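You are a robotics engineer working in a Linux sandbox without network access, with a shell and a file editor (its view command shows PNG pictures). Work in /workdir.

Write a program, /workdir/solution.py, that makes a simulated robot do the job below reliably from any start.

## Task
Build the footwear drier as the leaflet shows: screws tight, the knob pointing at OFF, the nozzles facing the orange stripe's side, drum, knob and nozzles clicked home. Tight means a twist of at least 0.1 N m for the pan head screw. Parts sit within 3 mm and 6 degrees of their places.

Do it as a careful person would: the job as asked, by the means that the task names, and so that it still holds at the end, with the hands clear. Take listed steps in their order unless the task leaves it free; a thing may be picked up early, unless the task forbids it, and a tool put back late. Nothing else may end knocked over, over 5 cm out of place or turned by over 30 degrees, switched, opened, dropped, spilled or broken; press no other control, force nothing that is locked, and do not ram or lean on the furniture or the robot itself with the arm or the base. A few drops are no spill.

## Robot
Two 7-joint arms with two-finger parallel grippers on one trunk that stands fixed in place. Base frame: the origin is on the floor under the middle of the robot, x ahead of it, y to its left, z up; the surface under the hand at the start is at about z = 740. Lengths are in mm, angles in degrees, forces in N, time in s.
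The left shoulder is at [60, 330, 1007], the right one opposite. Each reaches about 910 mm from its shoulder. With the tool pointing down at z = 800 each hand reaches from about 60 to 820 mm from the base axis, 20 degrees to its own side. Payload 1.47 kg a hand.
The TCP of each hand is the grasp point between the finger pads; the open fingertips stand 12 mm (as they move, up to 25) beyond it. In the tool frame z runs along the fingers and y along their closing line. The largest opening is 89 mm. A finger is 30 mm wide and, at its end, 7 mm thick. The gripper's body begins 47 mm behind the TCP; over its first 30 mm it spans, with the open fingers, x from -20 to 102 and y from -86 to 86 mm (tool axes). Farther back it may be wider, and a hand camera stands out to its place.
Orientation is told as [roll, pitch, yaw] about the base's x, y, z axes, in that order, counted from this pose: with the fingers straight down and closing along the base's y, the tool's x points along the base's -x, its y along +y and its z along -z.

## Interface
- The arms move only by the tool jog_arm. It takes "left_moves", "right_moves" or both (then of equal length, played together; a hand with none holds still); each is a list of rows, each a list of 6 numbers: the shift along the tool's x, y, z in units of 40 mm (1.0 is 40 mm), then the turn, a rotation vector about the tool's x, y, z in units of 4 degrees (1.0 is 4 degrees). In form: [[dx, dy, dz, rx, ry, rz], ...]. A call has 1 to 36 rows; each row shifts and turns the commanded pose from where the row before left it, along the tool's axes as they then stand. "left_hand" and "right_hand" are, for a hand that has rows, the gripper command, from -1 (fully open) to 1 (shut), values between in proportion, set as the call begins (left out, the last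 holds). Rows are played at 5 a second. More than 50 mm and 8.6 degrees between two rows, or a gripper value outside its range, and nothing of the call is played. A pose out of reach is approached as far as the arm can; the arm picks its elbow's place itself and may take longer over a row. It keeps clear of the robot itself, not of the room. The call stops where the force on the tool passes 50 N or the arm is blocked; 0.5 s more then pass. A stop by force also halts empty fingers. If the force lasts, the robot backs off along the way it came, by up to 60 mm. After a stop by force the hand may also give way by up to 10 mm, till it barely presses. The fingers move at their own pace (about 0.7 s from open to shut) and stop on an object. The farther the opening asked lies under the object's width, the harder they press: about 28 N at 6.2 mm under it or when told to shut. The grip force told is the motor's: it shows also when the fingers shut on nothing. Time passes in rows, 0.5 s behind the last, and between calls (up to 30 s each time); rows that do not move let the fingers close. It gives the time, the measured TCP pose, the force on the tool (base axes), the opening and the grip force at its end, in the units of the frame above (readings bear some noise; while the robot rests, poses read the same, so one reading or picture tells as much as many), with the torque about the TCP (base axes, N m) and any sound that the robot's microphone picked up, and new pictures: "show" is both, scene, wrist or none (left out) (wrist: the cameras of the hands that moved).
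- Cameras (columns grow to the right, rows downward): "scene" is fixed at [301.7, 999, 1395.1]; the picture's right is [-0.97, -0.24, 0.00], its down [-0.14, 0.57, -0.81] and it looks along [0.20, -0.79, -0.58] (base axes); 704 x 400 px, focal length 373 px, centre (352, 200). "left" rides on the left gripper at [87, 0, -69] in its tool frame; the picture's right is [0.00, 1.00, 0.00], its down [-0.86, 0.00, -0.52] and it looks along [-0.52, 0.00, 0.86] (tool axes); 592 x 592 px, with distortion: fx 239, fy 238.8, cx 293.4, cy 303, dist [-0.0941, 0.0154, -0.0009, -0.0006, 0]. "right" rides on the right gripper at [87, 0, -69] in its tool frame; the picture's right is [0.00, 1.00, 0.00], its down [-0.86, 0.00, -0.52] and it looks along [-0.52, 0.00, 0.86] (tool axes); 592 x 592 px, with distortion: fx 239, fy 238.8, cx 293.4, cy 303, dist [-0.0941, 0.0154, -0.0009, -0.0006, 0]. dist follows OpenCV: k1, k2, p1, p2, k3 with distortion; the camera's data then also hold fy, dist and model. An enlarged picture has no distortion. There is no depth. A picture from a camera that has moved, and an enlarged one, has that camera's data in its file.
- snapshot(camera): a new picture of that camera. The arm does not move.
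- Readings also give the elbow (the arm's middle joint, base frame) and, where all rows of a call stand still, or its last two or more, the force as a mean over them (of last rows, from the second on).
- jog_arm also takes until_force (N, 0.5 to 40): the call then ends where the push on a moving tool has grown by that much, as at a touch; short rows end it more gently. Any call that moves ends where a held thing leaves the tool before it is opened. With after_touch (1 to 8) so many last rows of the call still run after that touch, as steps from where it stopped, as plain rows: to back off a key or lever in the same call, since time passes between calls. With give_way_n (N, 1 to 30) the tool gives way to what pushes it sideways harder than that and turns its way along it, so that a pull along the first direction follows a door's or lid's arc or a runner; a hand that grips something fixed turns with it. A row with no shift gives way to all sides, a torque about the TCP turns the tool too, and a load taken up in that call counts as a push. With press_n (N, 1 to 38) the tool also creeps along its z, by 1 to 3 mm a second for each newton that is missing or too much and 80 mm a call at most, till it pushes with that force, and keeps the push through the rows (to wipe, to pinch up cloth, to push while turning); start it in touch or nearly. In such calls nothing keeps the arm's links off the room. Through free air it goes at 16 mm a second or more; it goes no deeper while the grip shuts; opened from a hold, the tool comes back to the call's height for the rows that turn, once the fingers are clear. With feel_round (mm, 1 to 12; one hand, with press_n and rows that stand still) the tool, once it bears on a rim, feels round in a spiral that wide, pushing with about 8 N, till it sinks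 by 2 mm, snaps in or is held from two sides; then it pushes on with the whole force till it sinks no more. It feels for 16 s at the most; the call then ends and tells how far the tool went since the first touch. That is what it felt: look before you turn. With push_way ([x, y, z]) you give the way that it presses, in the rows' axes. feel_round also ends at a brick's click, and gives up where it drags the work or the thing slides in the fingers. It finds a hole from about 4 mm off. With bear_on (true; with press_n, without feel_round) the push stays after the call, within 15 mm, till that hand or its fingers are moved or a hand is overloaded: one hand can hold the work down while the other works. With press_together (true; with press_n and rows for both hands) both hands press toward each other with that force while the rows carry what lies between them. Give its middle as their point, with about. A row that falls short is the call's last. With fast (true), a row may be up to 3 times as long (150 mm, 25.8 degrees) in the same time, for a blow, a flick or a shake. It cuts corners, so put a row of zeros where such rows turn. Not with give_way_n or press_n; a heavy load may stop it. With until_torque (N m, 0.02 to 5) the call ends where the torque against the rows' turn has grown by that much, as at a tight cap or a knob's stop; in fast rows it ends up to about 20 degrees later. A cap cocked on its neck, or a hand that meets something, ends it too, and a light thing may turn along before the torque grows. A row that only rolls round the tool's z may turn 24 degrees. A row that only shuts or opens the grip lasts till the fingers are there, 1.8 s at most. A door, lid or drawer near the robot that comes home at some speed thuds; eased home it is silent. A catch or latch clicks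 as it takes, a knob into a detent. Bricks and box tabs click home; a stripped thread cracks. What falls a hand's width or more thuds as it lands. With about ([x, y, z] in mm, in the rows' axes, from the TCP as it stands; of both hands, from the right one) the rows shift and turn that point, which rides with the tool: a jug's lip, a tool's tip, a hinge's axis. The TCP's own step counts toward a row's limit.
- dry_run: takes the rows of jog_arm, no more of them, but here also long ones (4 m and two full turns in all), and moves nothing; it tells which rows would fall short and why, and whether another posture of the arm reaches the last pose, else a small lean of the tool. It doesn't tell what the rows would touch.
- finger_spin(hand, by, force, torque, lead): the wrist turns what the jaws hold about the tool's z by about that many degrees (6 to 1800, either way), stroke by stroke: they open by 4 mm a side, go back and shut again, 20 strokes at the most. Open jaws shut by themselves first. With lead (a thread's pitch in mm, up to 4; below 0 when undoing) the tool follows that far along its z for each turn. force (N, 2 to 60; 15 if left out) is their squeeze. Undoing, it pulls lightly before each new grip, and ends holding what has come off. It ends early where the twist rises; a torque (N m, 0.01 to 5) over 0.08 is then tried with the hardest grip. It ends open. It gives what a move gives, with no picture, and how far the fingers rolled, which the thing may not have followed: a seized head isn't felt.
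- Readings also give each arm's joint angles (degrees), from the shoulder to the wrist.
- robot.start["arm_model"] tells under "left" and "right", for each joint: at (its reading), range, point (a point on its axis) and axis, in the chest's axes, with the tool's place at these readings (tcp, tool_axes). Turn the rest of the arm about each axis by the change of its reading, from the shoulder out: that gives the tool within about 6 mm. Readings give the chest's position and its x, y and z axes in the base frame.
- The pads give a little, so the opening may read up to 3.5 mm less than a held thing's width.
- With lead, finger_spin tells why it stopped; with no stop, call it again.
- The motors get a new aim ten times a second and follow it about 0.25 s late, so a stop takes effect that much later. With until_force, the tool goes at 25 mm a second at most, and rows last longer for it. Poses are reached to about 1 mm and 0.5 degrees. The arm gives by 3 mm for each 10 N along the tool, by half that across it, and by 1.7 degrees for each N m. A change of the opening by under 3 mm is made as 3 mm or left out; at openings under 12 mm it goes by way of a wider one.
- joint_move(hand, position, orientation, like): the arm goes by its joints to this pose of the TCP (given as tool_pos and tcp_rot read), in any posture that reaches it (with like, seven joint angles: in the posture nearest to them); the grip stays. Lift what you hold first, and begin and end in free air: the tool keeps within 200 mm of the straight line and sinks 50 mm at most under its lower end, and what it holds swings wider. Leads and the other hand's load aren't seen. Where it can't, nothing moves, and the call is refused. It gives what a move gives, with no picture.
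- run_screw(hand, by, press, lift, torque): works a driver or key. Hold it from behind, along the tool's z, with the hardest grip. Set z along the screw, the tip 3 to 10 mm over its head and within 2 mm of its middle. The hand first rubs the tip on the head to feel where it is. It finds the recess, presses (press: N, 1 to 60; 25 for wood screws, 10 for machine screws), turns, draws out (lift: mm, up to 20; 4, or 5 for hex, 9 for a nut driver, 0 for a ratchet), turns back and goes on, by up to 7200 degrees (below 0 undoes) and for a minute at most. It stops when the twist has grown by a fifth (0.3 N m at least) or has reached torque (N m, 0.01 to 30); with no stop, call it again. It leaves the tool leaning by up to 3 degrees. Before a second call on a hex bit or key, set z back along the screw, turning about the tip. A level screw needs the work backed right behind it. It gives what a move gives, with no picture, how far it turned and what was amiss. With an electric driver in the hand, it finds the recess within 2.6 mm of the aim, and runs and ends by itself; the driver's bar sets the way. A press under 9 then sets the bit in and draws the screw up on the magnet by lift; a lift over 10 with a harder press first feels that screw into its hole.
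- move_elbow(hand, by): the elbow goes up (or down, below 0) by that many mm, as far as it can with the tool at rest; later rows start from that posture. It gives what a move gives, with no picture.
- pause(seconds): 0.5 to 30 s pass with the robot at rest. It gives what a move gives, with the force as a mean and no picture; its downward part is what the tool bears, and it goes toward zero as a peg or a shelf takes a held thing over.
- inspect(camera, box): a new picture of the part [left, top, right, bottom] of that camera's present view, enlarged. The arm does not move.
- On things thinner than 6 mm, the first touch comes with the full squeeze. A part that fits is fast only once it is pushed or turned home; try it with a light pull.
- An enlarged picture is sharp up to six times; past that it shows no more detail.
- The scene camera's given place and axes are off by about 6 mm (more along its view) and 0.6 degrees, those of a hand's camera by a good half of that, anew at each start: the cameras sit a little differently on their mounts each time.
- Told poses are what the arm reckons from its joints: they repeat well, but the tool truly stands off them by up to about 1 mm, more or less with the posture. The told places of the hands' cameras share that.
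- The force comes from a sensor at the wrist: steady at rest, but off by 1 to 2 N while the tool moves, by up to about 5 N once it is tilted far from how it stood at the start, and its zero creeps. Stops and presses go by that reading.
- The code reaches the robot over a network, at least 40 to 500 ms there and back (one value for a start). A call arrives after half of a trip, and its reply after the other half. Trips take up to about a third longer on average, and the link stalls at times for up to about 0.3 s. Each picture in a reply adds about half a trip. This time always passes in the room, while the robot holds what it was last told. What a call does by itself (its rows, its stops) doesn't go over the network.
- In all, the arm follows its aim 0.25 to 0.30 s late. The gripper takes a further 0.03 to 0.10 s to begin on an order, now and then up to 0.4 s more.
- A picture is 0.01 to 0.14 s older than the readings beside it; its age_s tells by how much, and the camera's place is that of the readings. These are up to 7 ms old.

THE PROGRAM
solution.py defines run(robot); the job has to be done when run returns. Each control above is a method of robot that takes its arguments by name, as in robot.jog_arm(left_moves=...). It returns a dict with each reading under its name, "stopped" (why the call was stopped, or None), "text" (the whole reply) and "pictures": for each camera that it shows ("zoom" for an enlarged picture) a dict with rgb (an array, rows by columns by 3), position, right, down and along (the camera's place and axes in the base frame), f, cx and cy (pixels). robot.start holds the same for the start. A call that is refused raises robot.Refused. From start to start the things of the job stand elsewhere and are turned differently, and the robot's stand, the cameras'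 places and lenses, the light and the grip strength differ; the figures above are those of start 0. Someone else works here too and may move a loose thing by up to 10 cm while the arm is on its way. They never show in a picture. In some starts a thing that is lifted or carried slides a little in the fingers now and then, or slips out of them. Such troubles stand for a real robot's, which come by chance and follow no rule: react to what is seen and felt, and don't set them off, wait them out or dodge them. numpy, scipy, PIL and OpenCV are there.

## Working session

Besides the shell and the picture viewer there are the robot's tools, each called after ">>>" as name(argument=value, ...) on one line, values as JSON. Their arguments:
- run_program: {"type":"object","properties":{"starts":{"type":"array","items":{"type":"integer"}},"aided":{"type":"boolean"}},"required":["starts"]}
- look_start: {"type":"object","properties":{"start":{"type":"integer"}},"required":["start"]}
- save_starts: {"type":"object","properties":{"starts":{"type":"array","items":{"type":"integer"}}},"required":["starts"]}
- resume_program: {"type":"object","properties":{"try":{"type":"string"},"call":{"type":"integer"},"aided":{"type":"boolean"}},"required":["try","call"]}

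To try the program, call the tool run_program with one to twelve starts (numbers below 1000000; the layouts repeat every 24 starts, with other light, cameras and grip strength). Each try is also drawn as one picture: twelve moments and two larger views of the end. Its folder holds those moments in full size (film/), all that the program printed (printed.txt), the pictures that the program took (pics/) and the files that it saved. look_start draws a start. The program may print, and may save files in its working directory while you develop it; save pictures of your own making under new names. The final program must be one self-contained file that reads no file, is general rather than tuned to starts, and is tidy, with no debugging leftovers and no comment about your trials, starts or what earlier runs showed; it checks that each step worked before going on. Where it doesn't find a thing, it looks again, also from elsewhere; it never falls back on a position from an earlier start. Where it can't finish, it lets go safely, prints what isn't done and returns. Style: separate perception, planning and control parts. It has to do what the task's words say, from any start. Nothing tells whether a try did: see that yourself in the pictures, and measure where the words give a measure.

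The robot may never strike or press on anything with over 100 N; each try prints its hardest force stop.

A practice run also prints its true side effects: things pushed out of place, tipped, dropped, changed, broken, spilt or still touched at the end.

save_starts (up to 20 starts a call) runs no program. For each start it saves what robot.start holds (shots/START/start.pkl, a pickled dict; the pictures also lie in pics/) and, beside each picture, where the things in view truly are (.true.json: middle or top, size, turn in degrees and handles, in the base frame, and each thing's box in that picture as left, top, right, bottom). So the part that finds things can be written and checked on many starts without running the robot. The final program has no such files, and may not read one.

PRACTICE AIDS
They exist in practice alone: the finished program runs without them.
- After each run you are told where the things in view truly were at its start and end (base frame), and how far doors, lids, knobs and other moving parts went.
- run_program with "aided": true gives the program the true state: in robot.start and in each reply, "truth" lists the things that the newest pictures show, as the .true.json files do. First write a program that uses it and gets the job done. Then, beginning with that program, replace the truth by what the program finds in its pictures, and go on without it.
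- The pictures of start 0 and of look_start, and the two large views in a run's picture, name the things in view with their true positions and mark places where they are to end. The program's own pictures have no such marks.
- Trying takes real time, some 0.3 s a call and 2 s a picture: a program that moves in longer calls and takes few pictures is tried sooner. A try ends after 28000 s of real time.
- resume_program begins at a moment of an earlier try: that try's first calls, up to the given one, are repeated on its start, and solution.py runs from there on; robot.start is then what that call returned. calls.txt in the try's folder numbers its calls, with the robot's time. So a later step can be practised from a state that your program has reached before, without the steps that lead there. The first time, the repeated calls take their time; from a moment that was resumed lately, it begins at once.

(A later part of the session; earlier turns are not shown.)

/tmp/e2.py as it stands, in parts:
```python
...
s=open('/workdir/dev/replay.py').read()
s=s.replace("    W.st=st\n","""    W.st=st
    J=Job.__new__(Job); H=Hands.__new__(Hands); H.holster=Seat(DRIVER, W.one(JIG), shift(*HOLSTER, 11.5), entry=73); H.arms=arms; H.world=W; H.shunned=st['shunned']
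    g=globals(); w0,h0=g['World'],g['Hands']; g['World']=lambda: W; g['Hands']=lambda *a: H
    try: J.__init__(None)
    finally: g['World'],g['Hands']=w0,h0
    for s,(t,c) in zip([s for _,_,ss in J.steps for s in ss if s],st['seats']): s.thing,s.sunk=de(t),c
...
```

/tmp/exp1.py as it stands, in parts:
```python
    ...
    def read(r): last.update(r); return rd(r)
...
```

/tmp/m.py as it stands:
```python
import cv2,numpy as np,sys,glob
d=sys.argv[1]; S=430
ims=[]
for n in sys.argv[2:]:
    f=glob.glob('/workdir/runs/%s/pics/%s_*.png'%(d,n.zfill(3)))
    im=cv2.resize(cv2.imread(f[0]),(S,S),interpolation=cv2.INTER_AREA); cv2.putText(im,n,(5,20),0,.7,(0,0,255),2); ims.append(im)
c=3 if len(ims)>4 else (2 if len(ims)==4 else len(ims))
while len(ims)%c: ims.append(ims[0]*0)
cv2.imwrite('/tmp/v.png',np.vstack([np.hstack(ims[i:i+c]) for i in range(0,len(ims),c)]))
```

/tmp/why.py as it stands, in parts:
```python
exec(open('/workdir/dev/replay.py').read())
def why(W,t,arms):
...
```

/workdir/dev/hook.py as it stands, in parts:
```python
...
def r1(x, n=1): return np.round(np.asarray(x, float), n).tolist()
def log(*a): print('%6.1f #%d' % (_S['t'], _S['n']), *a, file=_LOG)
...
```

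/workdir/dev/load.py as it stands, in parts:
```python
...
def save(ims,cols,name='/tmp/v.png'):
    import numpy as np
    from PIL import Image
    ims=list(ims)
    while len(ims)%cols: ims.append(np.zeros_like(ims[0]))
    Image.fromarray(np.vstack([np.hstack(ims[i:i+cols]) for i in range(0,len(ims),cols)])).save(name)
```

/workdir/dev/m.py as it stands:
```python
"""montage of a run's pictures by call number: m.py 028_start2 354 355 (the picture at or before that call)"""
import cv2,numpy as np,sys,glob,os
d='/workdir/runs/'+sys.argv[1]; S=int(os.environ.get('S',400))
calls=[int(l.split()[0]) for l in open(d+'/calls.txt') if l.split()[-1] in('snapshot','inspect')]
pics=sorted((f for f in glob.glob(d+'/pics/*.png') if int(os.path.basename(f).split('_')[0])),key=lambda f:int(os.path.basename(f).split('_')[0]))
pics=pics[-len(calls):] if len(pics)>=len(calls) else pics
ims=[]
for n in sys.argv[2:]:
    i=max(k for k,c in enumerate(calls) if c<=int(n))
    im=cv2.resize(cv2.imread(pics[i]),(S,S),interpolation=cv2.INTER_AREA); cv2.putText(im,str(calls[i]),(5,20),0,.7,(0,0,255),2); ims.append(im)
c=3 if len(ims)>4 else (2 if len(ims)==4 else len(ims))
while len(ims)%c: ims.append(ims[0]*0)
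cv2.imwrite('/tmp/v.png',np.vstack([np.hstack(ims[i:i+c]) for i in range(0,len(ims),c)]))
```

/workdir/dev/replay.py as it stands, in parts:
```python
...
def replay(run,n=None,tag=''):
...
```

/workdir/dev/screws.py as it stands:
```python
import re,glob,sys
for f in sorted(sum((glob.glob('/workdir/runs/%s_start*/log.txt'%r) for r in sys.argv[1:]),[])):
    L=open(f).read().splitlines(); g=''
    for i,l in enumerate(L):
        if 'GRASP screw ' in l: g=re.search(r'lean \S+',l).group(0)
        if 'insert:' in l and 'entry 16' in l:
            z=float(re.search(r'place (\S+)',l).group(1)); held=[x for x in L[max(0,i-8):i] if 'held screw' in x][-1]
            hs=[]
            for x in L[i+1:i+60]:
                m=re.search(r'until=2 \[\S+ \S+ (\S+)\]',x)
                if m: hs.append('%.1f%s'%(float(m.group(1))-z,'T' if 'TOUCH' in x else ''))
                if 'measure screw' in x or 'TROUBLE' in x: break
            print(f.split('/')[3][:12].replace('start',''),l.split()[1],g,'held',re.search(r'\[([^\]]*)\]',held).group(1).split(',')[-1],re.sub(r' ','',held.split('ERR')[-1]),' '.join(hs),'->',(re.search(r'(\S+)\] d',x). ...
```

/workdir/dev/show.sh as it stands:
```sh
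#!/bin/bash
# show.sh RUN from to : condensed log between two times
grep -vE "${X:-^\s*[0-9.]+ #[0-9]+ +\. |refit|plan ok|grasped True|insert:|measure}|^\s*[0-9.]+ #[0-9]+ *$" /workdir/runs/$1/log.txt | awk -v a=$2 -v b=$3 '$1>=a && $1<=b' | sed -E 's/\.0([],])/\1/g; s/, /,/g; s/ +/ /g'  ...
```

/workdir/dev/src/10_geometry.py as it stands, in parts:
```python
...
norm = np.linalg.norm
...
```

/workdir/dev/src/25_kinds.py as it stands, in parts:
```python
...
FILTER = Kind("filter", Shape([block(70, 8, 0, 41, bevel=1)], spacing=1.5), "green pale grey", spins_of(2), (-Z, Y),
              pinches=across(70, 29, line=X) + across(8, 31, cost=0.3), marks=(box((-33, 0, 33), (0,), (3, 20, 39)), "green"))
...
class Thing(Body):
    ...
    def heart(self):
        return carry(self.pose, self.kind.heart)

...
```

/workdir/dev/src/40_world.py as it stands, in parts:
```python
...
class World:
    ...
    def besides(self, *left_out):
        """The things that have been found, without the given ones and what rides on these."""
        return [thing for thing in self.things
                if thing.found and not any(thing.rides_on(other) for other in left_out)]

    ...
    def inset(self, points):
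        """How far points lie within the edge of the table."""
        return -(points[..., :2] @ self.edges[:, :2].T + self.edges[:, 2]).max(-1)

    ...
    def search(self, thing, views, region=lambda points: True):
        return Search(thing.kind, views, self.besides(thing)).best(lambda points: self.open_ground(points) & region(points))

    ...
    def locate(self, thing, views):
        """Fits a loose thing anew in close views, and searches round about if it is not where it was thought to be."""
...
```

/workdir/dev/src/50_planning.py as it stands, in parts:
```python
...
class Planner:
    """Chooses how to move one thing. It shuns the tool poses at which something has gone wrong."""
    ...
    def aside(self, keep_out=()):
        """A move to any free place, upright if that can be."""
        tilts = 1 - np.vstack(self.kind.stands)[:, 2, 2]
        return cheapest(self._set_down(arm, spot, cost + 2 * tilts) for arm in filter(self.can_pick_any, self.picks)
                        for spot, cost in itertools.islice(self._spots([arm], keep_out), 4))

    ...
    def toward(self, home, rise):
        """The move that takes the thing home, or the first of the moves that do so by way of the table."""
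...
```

View /tmp/v.png

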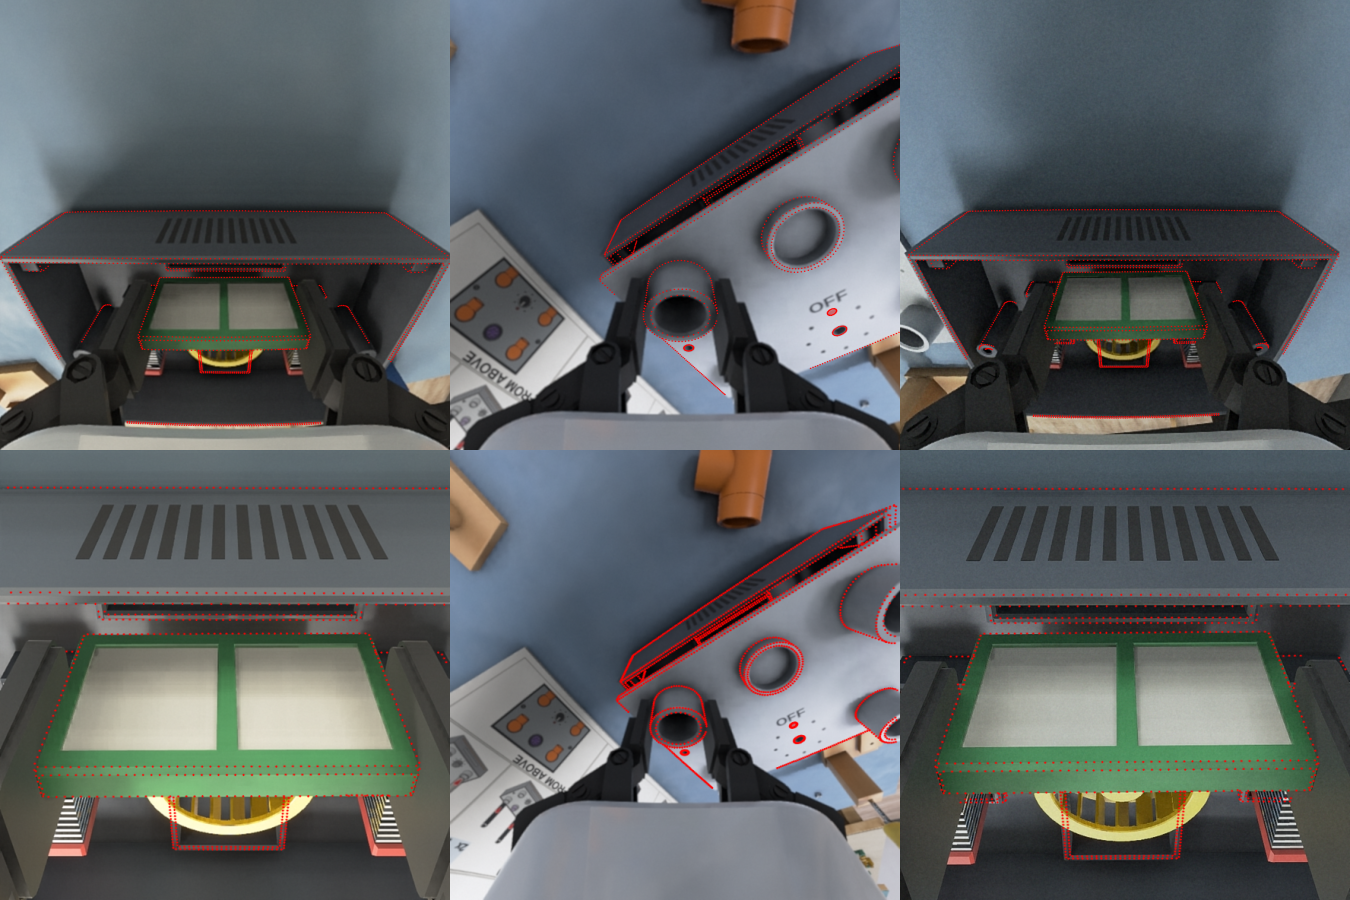

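```bash
cd /workdir; cat > dev/ins.py <<'E'
import re,glob,sys,collections
out=collections.defaultdict(list)
for f in sorted(sum((glob.glob('/workdir/runs/%s_start*/log.txt'%r) for r in sys.argv[2:]),[])):
    L=open(f).read().splitlines(); g=''
    for i,l in enumerate(L):
        m=re.search(r'GRASP (.*) [lr] c\S+ (w\d+)',l)
        if m: g,w=m.groups()
        if 'insert:' in l:
            z=float(re.search(r'place (\S+)',l).group(1)); hs=[]
            for x in L[i+1:i+90]:
                m=re.search(r'press=(\S+) \[\S+ \S+ (\S+)\]',x)
                if m and m.group(1)!='1.5': hs.append('%s%.0f'%('' if m.group(1)=='6' else '>',float(m.group(2))-z))
                if 'measure' in x or 'TROUBLE' in x: break
            out[g].append('%s:%s %s%s'%(f.split('/')[3][1:].replace('_start','/'),w,','.join(hs).replace(',>','>'),'!' if 'TROUBLE' in x else ''))
for k in sys.argv[1].split(','):
    for g in out:
        if k in g: print(g,' | '.join(x for x in out[g] if k=='filter' or len(x.split()[-1])>3 or '!' in x),'n=%d'%len(out[g]))
E
python3 dev/ins.py filter,heater,timer,motor,drum,plate,pod,knob,pipe,nozzle,driver 031 032
```

```text
filter 31/1:w70 >10>-0>-0 | 31/11:w70 1 | 31/2:w70 0 | 31/3:w70 >6>-1>-0 | 31/4:w70 0 | 31/5:w70 10>-1 | 31/7:w70 10>0 | 31/8:w70 11>-0 | 31/9:w70 7>0 | 32/0:w70 8>-1 | 32/10:w70 >11>11>17>16>14>11>12>16>11>11>16>16>16! | 32/10:w70 >11>11>10>10>10>-0>-0 | 32/12:w70 1 | 32/13:w70 >11>16>11>14>11! | 32/13:w70 11,16,11,11,10,10>0 | 32/14:w70 13,13! | 32/14:w70 12,12! | 32/14:w70 11,11! | 32/14:w70 11,11,11,12,15,11,16,11,16,16,16,16,16! | 32/15:w70 6>0 | 32/16:w70 >8>0>0 | 32/17:w70 >10>10>1>1 | 32/18:w70 5>0 | 32/19:w70 10>1 n=24
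heater 32/10:w50 >-0>-0 | 32/10:w50 >0>0 | 32/16:w50 >-0>-0 n=37
timer  n=18
motor 31/6:w36 ! n=20
drum 31/1:w52 >0>0 | 32/10:w52 >-0>0 | 32/16:w52 >-0>0 | 32/19:w52 >0>0 n=19
plate 31/2:w38 4>4! | 32/19:w38 6,6,8,6,8,6,8,6,8,6,8,6,8! | 32/19:w38 6! | 32/19:w38 8,5,5,6,8,5,8,5,7,5,6,6,8! | 32/19:w37 3>3! | 32/19:w38 6,6,8,8,8,6,8,6,8,6,8,6,8! | 32/19:w38 6,6,6,6,6,9,6,6,6,6,6,8,6! | 32/19:w37 6,7,7,6,6,7,8,7,7,7,10,10,11! n=26
pod 31/1:w30 >-0>-0 | 32/10:w30 >-1>-0 n=11
knob 31/1:w31 >2>2 | 31/4:w31 10>1 n=11
long pipe 31/1:w26 >1>1>1 | 31/1:w26 >1>1 | 31/2:w26 >1>1 | 31/2:w26 >-11>-10 | 31/3:w26 >0>1 | 31/4:w26 >24>1>1 | 31/9:w26 >0>0 | 31/9:w26 >26>26>26>26>26>26>2>2>2 n=22
short pipe 31/1:w26 >0>0 | 31/1:w26 >-14>-15 | 31/11:w26 >1>1>1 | 31/3:w26 >0>0 | 31/3:w26 >1>1>1 | 31/4:w26 >1>1 | 32/10:w26 >0>0 | 32/10:w26 >0>0 | 32/13:w26 >0>1 n=20
nozzle 31/1:w33 >-26>-30 | 31/1:w53 >-27>-33 | 31/11:w33 10>5 | 31/11:w33 27,21! | 31/11:w53 11>6 | 31/3:w33 >11>6>6 | 31/3:w33 >10>5>6 | 31/3:w33 11>6 | 31/3:w33 >8>5>5 | 31/4:w33 10>6 | 31/4:w33 11>6 | 31/4:w53 >8>4>4 | 31/5:w33 11>6 | 31/5:w33 11>7 | 31/7:w33 11>6 | 31/9:w53 10>5 | 31/9:w33 >10>5>4 | 31/9:w33 10>6 | 32/10:w33 10>5 | 32/10:w53 >9>4>4 | 32/10:w33 10>6 | 32/13:w33 10>6 | 32/13:w33 10>6 | 32/13:w53 10>5 | 32/15:w53 10>5 | 32/15:w33 15,15,10>9! n=36
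screwdriver 31/11:w32 67>67! | 31/11:w32 66>66! | 31/11:w32 72,72,72,72,72,72,72,72,72,72,72,72,-1 | 31/11:w32 73,73,-0 | 31/11:w32 72,72,72,72,72,72,72,72,72,72,72,72,31>-0 | 31/2:w32 39>-1 | 31/3:w32 58>58! | 31/3:w32 68>67! | 31/3:w32 68>68! | 31/3:w32 68>68! | 31/3:w32 68>68! | 31/3:w32 58>58! | 31/7:w32 55>0 | 31/7:w32 73,0 | 32/0:w32 37>0 | 32/10:w32 57,57,0 | 32/10:w32 63,-4 | 32/13:w32 66,-1 | 32/13:w32 57,58,0 | 32/15:w32 72,-1 n=50
```

```bash
cd /workdir; python3 /tmp/why.py 032_start14:614; python3 - <<'E'
exec(open('/workdir/dev/replay.py').read())
W,t,v,truth,arms=replay('032_start14',614,'locate'); W.locate(t,v)
print('inset',W.inset(t.heart[None]), [ (x.kind.name,r1(x.heart,0)) for x in W.besides(t) if norm(x.heart-t.heart)<220])
seat=[s for s in W.seats if s.kind is FILTER][0]
P=Planner(W,t,arms); print(len(P.grips.poses), P.toward(seat.target,seat.rise), P.aside() is not None)
print([ (r1(s[2,:3],1), len(k)) for k in FILTER.stands for s in k[:1]])
E
sed -n 1,58p dev/src/25_kinds.py
```

```text
filter [482.4, 841.4, 744.2] cands 352 posture ok 74 links ok 74 picks [np.int64(8), np.int64(0)]
    [0.9, 40.9, 58.9] 70 lean 0 cost 0.0
    [0.9, 40.9, 58.9] 70 lean 0 cost 0.0
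    [0.9, 40.9, 58.9] 70 lean 0 cost 0.2
    [0.9, 40.9, 58.9] 70 lean 0 cost 0.2
    [0.1, 39.5, 55.6] 70 lean 11 cost 0.0
  stroke False
inset [38.6075035] [('screw', [538.0, 664.0, 745.0])]
994 None True
[([0.0, 0.0, 1.0], 12), ([0.0, -1.0, 0.0], 24)]


class Kind:
    """What is known of one sort of thing.

    colours   the colour labels that it mostly shows; also, those that it shows here and there
    spins     the turns that leave it as it is
    downs     its directions that point down where it can be set on the table; odd_downs, where else it may rest
    pinches   where fingers can take it: (point between them, their closing line, width, cost)
    decks     the heights of its flat tops, on which other things may lie
    marks     points on or beside it that show other colours, and these colours
    """

    def __init__(self, name, shape, colours, spins=(np.eye(4),), downs=(-Z,), odd_downs=(), pinches=(), decks=(),
                 marks=None, also=""):
        self.name, self.shape, self.colours, self.also = name, shape, colours.split(), also.split()
        self.spins, self.pinches, self.decks, self.marks = np.array(spins), pinches, decks, marks
        self.heart, self.height = shape.skin.mean(0), shape.corners[:, 2].max()
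        self.stands = [self._rests(down) for down in downs]
        self.rests = np.vstack(self.stands + [self._rests(down) for down in odd_downs])

    def _rests(self, down):
        """The poses in which it rests with that direction down and its heart over the origin, at every heading."""
        rest = swing(down, -Z)
        rest = shift(*-carry(rest, self.heart)[:2], -carry(rest, self.shape.corners)[:, 2].min()) @ rest
        alike = sum(np.allclose(spin[:3, :3] @ down, down) for spin in self.spins)
        return np.array([turn(Z, yaw) @ rest for yaw in np.arange(0, 360 / alike - 1, 15)])

    def levelled(self, pose):
        """The pose turned about the heart till it is tilted like the nearest one in which the thing rests on level ground."""
        ups = (self.rests[:, None, 2:3, :3] @ self.spins[:, :3, :3]).reshape(-1, 3) @ pose[:3, :3].T
        return about(carry(pose, self.heart), swing(ups[ups[:, 2].argmax()], Z)) @ pose

    def is_at_rest(self, pose, degrees=8):
        return gap(pose, self.levelled(pose))[1] < degrees

    def turned_like(self, pose, other):
        """Of the poses that look the same as the given one, the one that is turned most like the other."""
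        poses = pose @ self.spins
        pose = poses[np.argmax((poses[:, :3, :3] * other[:3, :3]).sum((1, 2)))]
        return pose @ turn(Z, twist_of(inv(pose) @ other)[5]) if len(self.spins) >= len(ROUND) else pose


def spins_of(count):
    return [turn(Z, 360 * k / count) for k in range(count)]


def across(width, *heights, line=Y, cost=0.0):
    return [((0, 0, height), line, width, cost) for height in heights]


def pipe_kind(name, length, colours):
    spins = [spin @ about((0, 0, length / 2), turn(X, flip)) for flip in (0, 180) for spin in ROUND]
    return Kind(name, pipe_shape(length), colours, spins, odd_downs=[X], also="dark",
                pinches=across(26, length - 20) + across(26, length - 8, length - 45, cost=0.4))


ROUND = spins_of(24)
```

```bash
cd /workdir; X="^\s*[0-9.]+ #[0-9]+ +\. |refit|plan ok|grasped True|plan NONE|EXAMINE|insert" N=26 W=128 dev/show.sh 032_start19 480 740;  grep -E "TROUBLE|STRAY|STEP|UNWIND|NUDGE|SURVEY" runs/032_start15/log.txt | awk '$1>1700' | sed -E 's/\.0([],])/\1/g; s/, /,/g; s/ +/ /g' | cut -c1-125 | head -32
```

```text
 487.6 #234 locate heater 0.74 at [449,26,751] d[-0.2,0.3,-0.1,0.8,0,0] ERR[-1,-0,-0] tilt 89/90 
 507.9 #243 STRAY heater block is [590,685,825] tilt 3 yaw -45.0 believed [583,692,829] held
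 507.9 #243 STRAY air nozzle is [501,36,756] tilt 92 yaw 94.0 believed [489,11,756] loose
 507.9 #244 held heater [0.34,0.45,0.28,0.29,0.38,0.4,0.41,0.42,0.46,0.74,0.56,0.41,0.42,0.45,0.47,0.43,0.43,0.34,0.31,0.3,0.4,0
 511.9 #248 held heater [0.75,0.81] d[0.7,-0.6,-0.7,-0.1,2,0] ERR[-0,0.1,-2.5] tilt 2/0 
 524.6 #255 GRASP heater l c1.0 w50 lean 0/0 tw -80/-87 [580,696,784]->[593,261,792] FINAL
 529.0 #259 locate heater 0.79 at [578,698,760] d[-1.6,1.6,0,-0,-0,0.2] ERR[0.4,1.7,0] tilt 0/0 
 542.1 #265 TROUBLE the heater slipped out of the fingers
 543.1 #266 CHECK case
 551.0 #270 STRAY heater block is [596,261,774] tilt 17 yaw -95.0 believed [592,262,782] loose
 551.0 #273 measure drum [0.65,0.82,0.83] d[-0.3,-0.3,-0.2,0.4,-0.2,-0] ERR[-0.7,-0.3,-0.2] tilt 0/0 
 551.0 #273 measure heater [0.63,0.8] d[-0.1,-0.1,0.8,0.4,-0.3,-0] ERR[-0.5,-0.3,0.5] tilt 0/0 
 556.4 #277 locate heater 0.68 at [594,261,768] d[1.5,-0.8,-14.4,-0.1,-0.3,0.3] ERR[-2.1,-0.1,-6.2] tilt 0/17 
 556.4 #277 STEP 6 install filter cpu 112 rss 326
 556.4 #277 GRASP filter r c2.7 w70 lean 11/11 tw 8/-62 [562,-380,783]->[534,208,791] FINAL
 573.2 #283 locate filter 0.78 at [557,-380,760] d[0.8,-0.5,0.1,0,0,0.1] ERR[-1.2,-0.3,0.6] tilt 0/0 
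 591.9 #293 held filter [0.76,0.81] d[1.1,-0.1,-0.9,0.5,-0.1,0.1] ERR[-0.8,0.4,1.9] tilt 0/0 
 611.4 #304 measure filter [0.6,0.87] d[-0.1,-0,1.7,-0.3,-0.5,0] ERR[-0.5,-0.1,1.2] tilt 0/1 
 611.4 #304 STEP 7 install timer cpu 113 rss 326
 611.4 #304 GRASP timer l c0.7 w40 lean 0/0 tw -20/7 [409,-47,781]->[634,199,788] FINAL
 629.9 #311 locate timer 0.63 at [407,-47,759] d[-1.8,0.1,-0.1,0,-0,-0.8] ERR[0.2,0.8,1.1] tilt 0/0 
 645.3 #321 held timer [0.75,0.75] d[-0.1,0.1,0.1,0.1,0.1,0] ERR[-1.7,0.6,0.5] tilt 0/0 
 661.2 #331 measure timer [0.65,0.8] d[0,-0.2,-0.3,0.5,-0.1,0.1] ERR[-1.1,0.1,0.7] tilt 0/0 
 661.2 #331 STEP 8 check_inside cpu 115 rss 326
 661.2 #331 CHECK case
 665.4 #340 measure drum [0.63,0.82,0.82] d[0,-0.1,-0.9,0.4,0.2,-0] ERR[-0.9,-0.3,-0.4] tilt 0/0 
1702.1 #777 STEP 17 install long pipe cpu 143 rss 342
1750.2 #803 STEP 18 install long pipe cpu 147 rss 342
1794.6 #827 STEP 19 install short pipe cpu 150 rss 342
1844.1 #853 STEP 20 install short pipe cpu 152 rss 342
1941.8 #903 STEP 21 snap_on nozzle cpu 157 rss 342
2016.4 #942 TROUBLE the nozzle has not clicked
2074.3 #979 STEP 22 snap_on nozzle cpu 164 rss 342
2170.9 #1032 STEP 23 snap_on nozzle cpu 178 rss 342
2252.9 #1071 STEP 24 snap_on nozzle cpu 192 rss 342
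2367.7 #1130 TROUBLE the nozzle sticks above its seat
2389.7 #1145 STRAY long pipe is [457,-45,754] tilt 89 yaw 82.0 believed [500,174,878] seated
2499.6 #1208 SURVEY ((0,0),180)
2658.0 #1288 STRAY long pipe is [494,173,926] tilt 171 yaw -12.0 believed [502,174,925] held
2663.1 #1294 STRAY long pipe is [497,176,925] tilt 170 yaw -24.0 believed [505,174,925] held
2663.1 #1295 TROUBLE the long pipe sits badly in the fingers
2689.4 #1311 STRAY long pipe is [625,-38,753] tilt 90 yaw -101.0 believed [560,-28,821] loose
2741.6 #1349 SURVEY ((0,0),180)
2855.0 #1407 SURVEY ((-30,90),150)
2952.7 #1459 SURVEY ((20,-90),210)
3046.0 #1510 TROUBLE the nozzle cannot be found
3095.2 #1540 SURVEY ((0,0),180)
3183.6 #1587 SURVEY ((-30,90),150)
3275.2 #1638 SURVEY ((20,-90),210)
3411.5 #1702 TROUBLE the nozzle cannot be found
3455.9 #1732 SURVEY ((0,0),180)
3545.4 #1776 UNWIND
3601.0 #1801 SURVEY ((-30,90),150)
3692.7 #1852 SURVEY ((20,-90),210)
3832.4 #1914 TROUBLE the nozzle cannot be found
3832.4 #1914 SURVEY ((0,0),180)
3944.8 #1984 SURVEY ((0,0),180)
4036.2 #2033 SURVEY ((-30,90),150)
```

```bash
cd /workdir; X="plan ok|grasped True|plan NONE|EXAMINE|refit (case|plate)|measure (plate|screw|pod|knob|short)" N=40 W=135 dev/show.sh 032_start15 2225 2400; grep "measure heater" runs/032_start19/log.txt | awk '$1>660' | head -3 | cut -c1-140;  python3 dev/m.py 032_start15 1069 1070 1122 1123 1133 1134
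```

```text
2228.3 #1058 refit long pipe True 0.71 d[0.1,-0.1,0.1,0.2,0.1,0] ERR[-1.1,-1.5,0.3] tilt 0/0 
2228.3 #1058 measure nozzle [0.64,0.63,0.71,0.75] d[0.5,0.3,0.5,0.3,0,-0.4] 
2228.3 #1058 click nozzle
2239.4 #1061 . l jog_ until=3 [530.2,308.3,1019.4] F [0,0.2,-0.9] o 0.0 TOUCH 
2242.4 #1062 . l jog_ press=12 [531,308.4,1019.5] F [-1.1,0.3,12.7] o 0.0 
2245.4 #1063 . l jog_ press=22 [531.1,308.3,1018.4] F [-1.9,0.7,22.2] o 0.0 
2246.4 #1064 . l jog_ press=31 [531.5,308.4,1014.4] F [-0.3,0.3,0.3] o 0.0 stopped in row 3 (left hand): the force on the tool passed i
2249.0 #1065 . l jog_ press=1.5 [530.9,308.6,1014.4] F [-0.4,0.2,1.2] o 0.0 
2252.9 #1071 refit long pipe True 0.68 d[-0.5,1.7,-0.5,-0.2,0.5,0] ERR[-1.6,0.2,-0.2] tilt 0/0 
2252.9 #1071 measure nozzle [0.64,0.62,0.68,0.73] d[-0.8,2.6,-0.8,-0.4,0.5,1.8] 
2252.9 #1071 STEP 24 snap_on nozzle cpu 192 rss 342
2252.9 #1071 GRASP nozzle r c9.9 w53 lean 56/33 tw 143/45 [559,-288,776]->[549,-48,771] 
2279.0 #1078 locate nozzle 0.78 at [557,-281,756] d[-0.5,-1.1,-0.1,0.7,0.1,0] 
2284.0 #1081 . r jog_ until=8 [558.7,-288.8,775.7] F [0.9,-0.6,-0.2] o 67.2 
2294.5 #1088 held nozzle [0.75,0.8] d[0.1,-0.1,0,-0.1,-0.2,0.7] 
2295.9 #1089 . r jog_ until=6 [549.6,-47.7,830.8] F [0.6,0,-0.3] o 52.1 
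2298.9 #1090 . r jog_ until=6 [549.5,-47.8,775] F [0.6,0,0] o 52.1 
2300.9 #1091 . r jog_ until=3 [549.4,-47.6,772.9] F [0.5,0.1,0.4] o 52.1 TOUCH 
2304.3 #1094 GRASP nozzle l c0.5 w33 lean 0/0 tw 54/8 [545,-70,784]->[503,174,993] FINAL
2312.2 #1096 . r move by=48.1 [320.8,-461,1098.9] F [0.5,0,-0.2] o 60.5 
2321.9 #1099 . l jog_ until=12 [544.6,-70.2,854] F [0.1,0,-1.6] o 46.5 
2322.9 #1102 locate nozzle 0.74 at [550,-68,764] d[-2.2,0.1,0.1,-0,0,0.1] ERR[-59.6,-219.2,-144] tilt 0/1 yaw+26 
2327.2 #1104 . l jog_ until=8 [542.5,-69.8,784.2] F [-0.1,0.2,-1.2] o 46.5 
2334.5 #1108 . l jog_ until=12 [503.7,173.9,1022.8] F [-0.2,0.2,-1.7] o 32.5 
2335.6 #1111 held nozzle [0.69,0.78] d[0.7,-0.2,1.5,-0.2,-0,0.2] 
2335.6 #1111 refit long pipe True 0.63 d[-3.7,0,0.1,-2.3,-0.2,-0] ERR[-4.2,1.1,-0.2] tilt 2/0 
2338.3 #1115 held nozzle [0.78,0.78] d[0,-0,0,-0,-0.1,0.1] 
2338.3 #1115 refit long pipe True 0.72 d[0.2,-0.2,-0,0.3,0.1,0] ERR[-4,0.9,-0.2] tilt 1/0 
2338.3 #1115 insert: tool z at place 986.4 entry 14.0 loose 4.8 idle -1.7
2342.9 #1117 . l jog_ until=4 [495.2,174.8,1001.6] F [-0.3,0.2,-0.7] o 32.5 TOUCH 
2345.9 #1118 . l jog_ press=6 [496.7,174.6,1001.2] F [-0.7,0.1,5.7] o 32.5 
2350.5 #1122 . l jog_ until=4 [494.1,175.1,1001.9] F [-0.3,0.3,-1.2] o 32.5 TOUCH 
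2353.5 #1123 . l jog_ press=6 [494.4,174.8,1001.6] F [-0.3,0,5.4] o 32.5 
2358.5 #1127 . l jog_ until=4 [497.1,174,1001.1] F [-0.1,-0.2,-0.8] o 32.5 TOUCH 
2361.5 #1128 . l jog_ press=6 [497.7,173.8,996.5] F [-0.7,0.4,5.7] o 32.5 
2365.1 #1129 . l jog_ press=14 [499.3,173.4,995.3] F [-0.7,0.6,13.5] o 32.5 
2367.7 #1130 . l jog_ press=1.5 [497.2,173.9,995.3] F [-0.1,0.5,2.5] o 32.5 
2367.7 #1130 TROUBLE the nozzle sticks above its seat
2369.8 #1134 held nozzle [0.37,0.82] d[-0.4,0.1,2.7,-13.2,-0.1,0.3] 
2377.6 #1138 . l jog_ until=6 [547.6,-24.3,841.8] F [0.1,0.5,-1] o 32.5 
 665.4 #340   measure heater [0.65, 0.81] d[0.1, -0.0, -0.0, 0.2, -0.4, 0.0] ERR[-0.6, -0.3, 0.1] tilt 0/0 
 665.4 #340   measure heater [0.64, 0.58] d[-0.4, 0.1, -3.4, -1.1, 0.6, 0.0] ERR[-4.4, 0.3, -9.2] tilt 1/17 
 822.3 #439   measure heater [0.63, 0.78] d[0.2, 0.0, 0.3, 0.4, -0.2, 0.0] ERR[-0.9, -0.2, 0.4] tilt 0/0 
```

View /tmp/v.png

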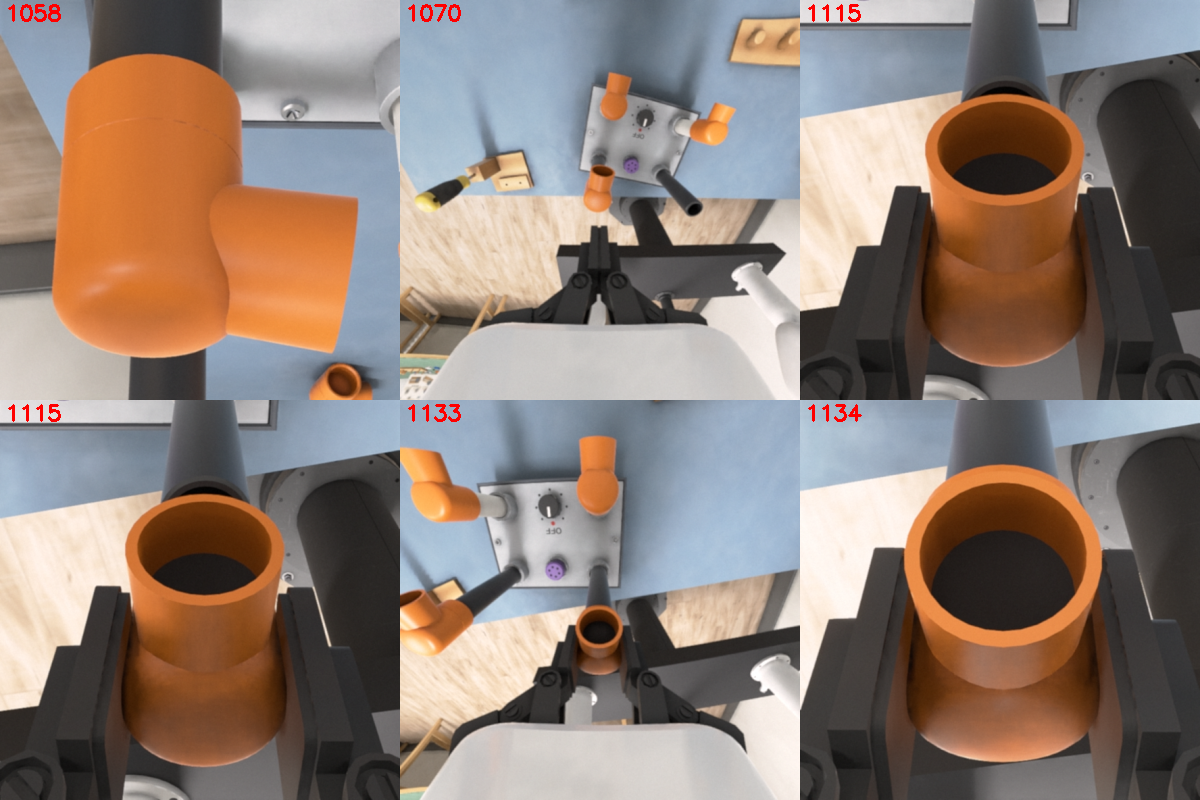

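```bash
cd /workdir
cat > /tmp/busy.py <<'E'
exec(open('/workdir/dev/replay.py').read())
ims=[]
for run,n,tag in (('032_start16',492,'locate'),('032_start12',417,'locate'),('032_start17',488,'locate'),('032_start0',450,'measure'),('032_start12',317,'locate'),('032_start0',592,'locate')):
    W,t,views,truth,arms=replay(run,n,tag); v=[v for v in views if v.labels is None][-1]
    scale=v.focal[0]/norm(t.heart-v.eye)
    light=cv2.GaussianBlur(np.log(v.rgb.astype(np.float32)+25),(0,0),max(.15*scale,.7))
    slope=scale/8*np.sqrt((cv2.Sobel(light,-1,1,0)**2+cv2.Sobel(light,-1,0,1)**2).mean(2))
    b=slope**4/(slope**4+.1**4)
    k=cv2.getStructuringElement(cv2.MORPH_ELLIPSE,(int(2.5*scale)|1,)*2)
    c=cv2.morphologyEx(cv2.morphologyEx(b,cv2.MORPH_CLOSE,k),cv2.MORPH_OPEN,k)
    print(v.size,scale)
    ims.append([cv2.resize(x,(225,225),interpolation=cv2.INTER_AREA) for x in (v.rgb,np.uint8(np.dstack([b]*3)*255),np.uint8(np.dstack([c]*3)*255))])
save([x[j] for j in range(3) for x in ims],6)
E
python3 /tmp/busy.py
```

```text
(592, 592) 8.615203906703583
(592, 592) 6.467681247405266
(592, 592) 8.623766300373832
(592, 592) 7.579006592087508
(592, 592) 6.431986272026628
(592, 592) 8.623789332752219
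```

View /tmp/v.png

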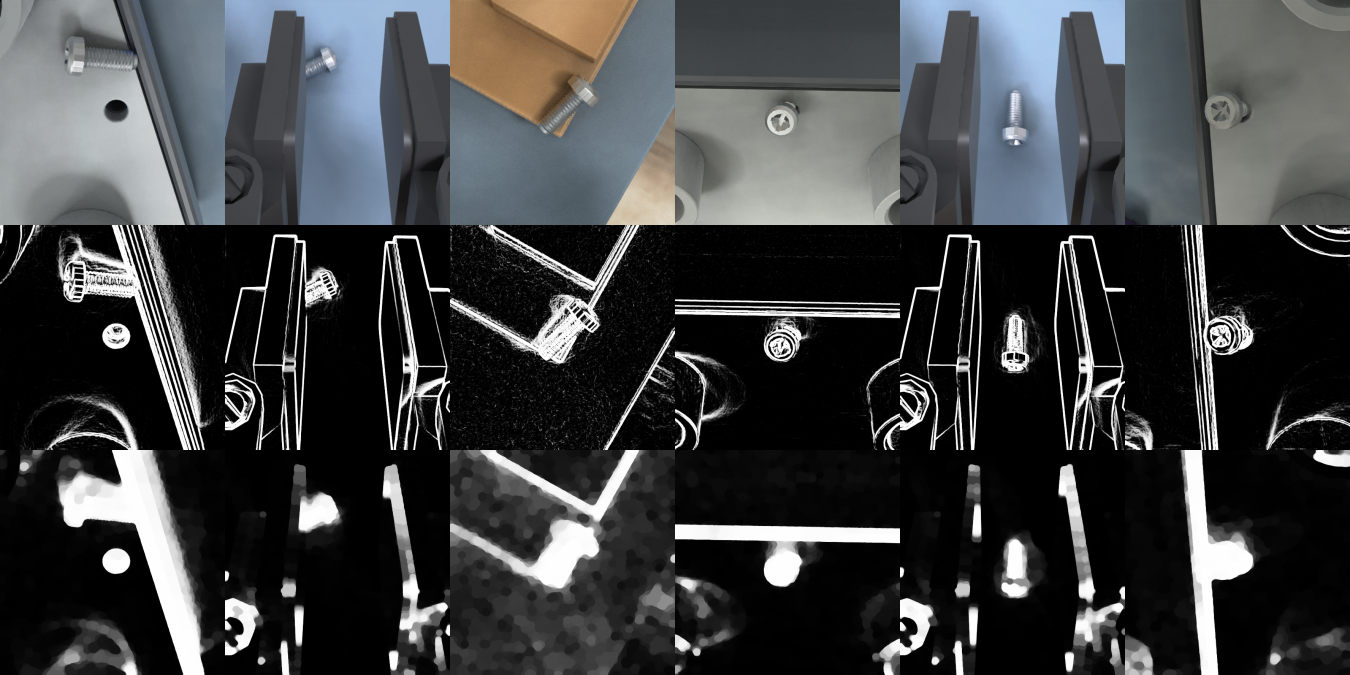

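```bash
cd /workdir; wc dev/src/*; ls dev; ls | head -50; nproc; free -g
```

```text
   292   1344  11541 dev/src/10_geometry.py
   165   1078   7876 dev/src/20_models.py
   129    985   7464 dev/src/25_kinds.py
   225   1510  12599 dev/src/30_fit.py
   376   2554  21377 dev/src/35_search.py
   233   1470  12297 dev/src/40_world.py
   449   3081  25787 dev/src/50_planning.py
   153    867   8028 dev/src/60_control.py
   508   2636  24507 dev/src/65_skills.py
   214    997  10166 dev/src/70_job.py
  2744  16522 141642 total
ba.py
base.py
build.sh
c.sh
cal0.npy
edit.py
exp.py
fk.py
hook.py
ins.py
lg.sh
load.py
m.py
meas.py
mkexp.sh
mont.py
mountL.npy
mountR.npy
old
over.sh
pm.py
rect.py
replay.py
screws.py
show.sh
src
src_031
__pycache__
data
dev
pics
runs
shots
solution.py
start0
2
               total        used        free      shared  buff/cache   available
Mem:               3           0           3           0           0           3
Swap:              0           0           0
```

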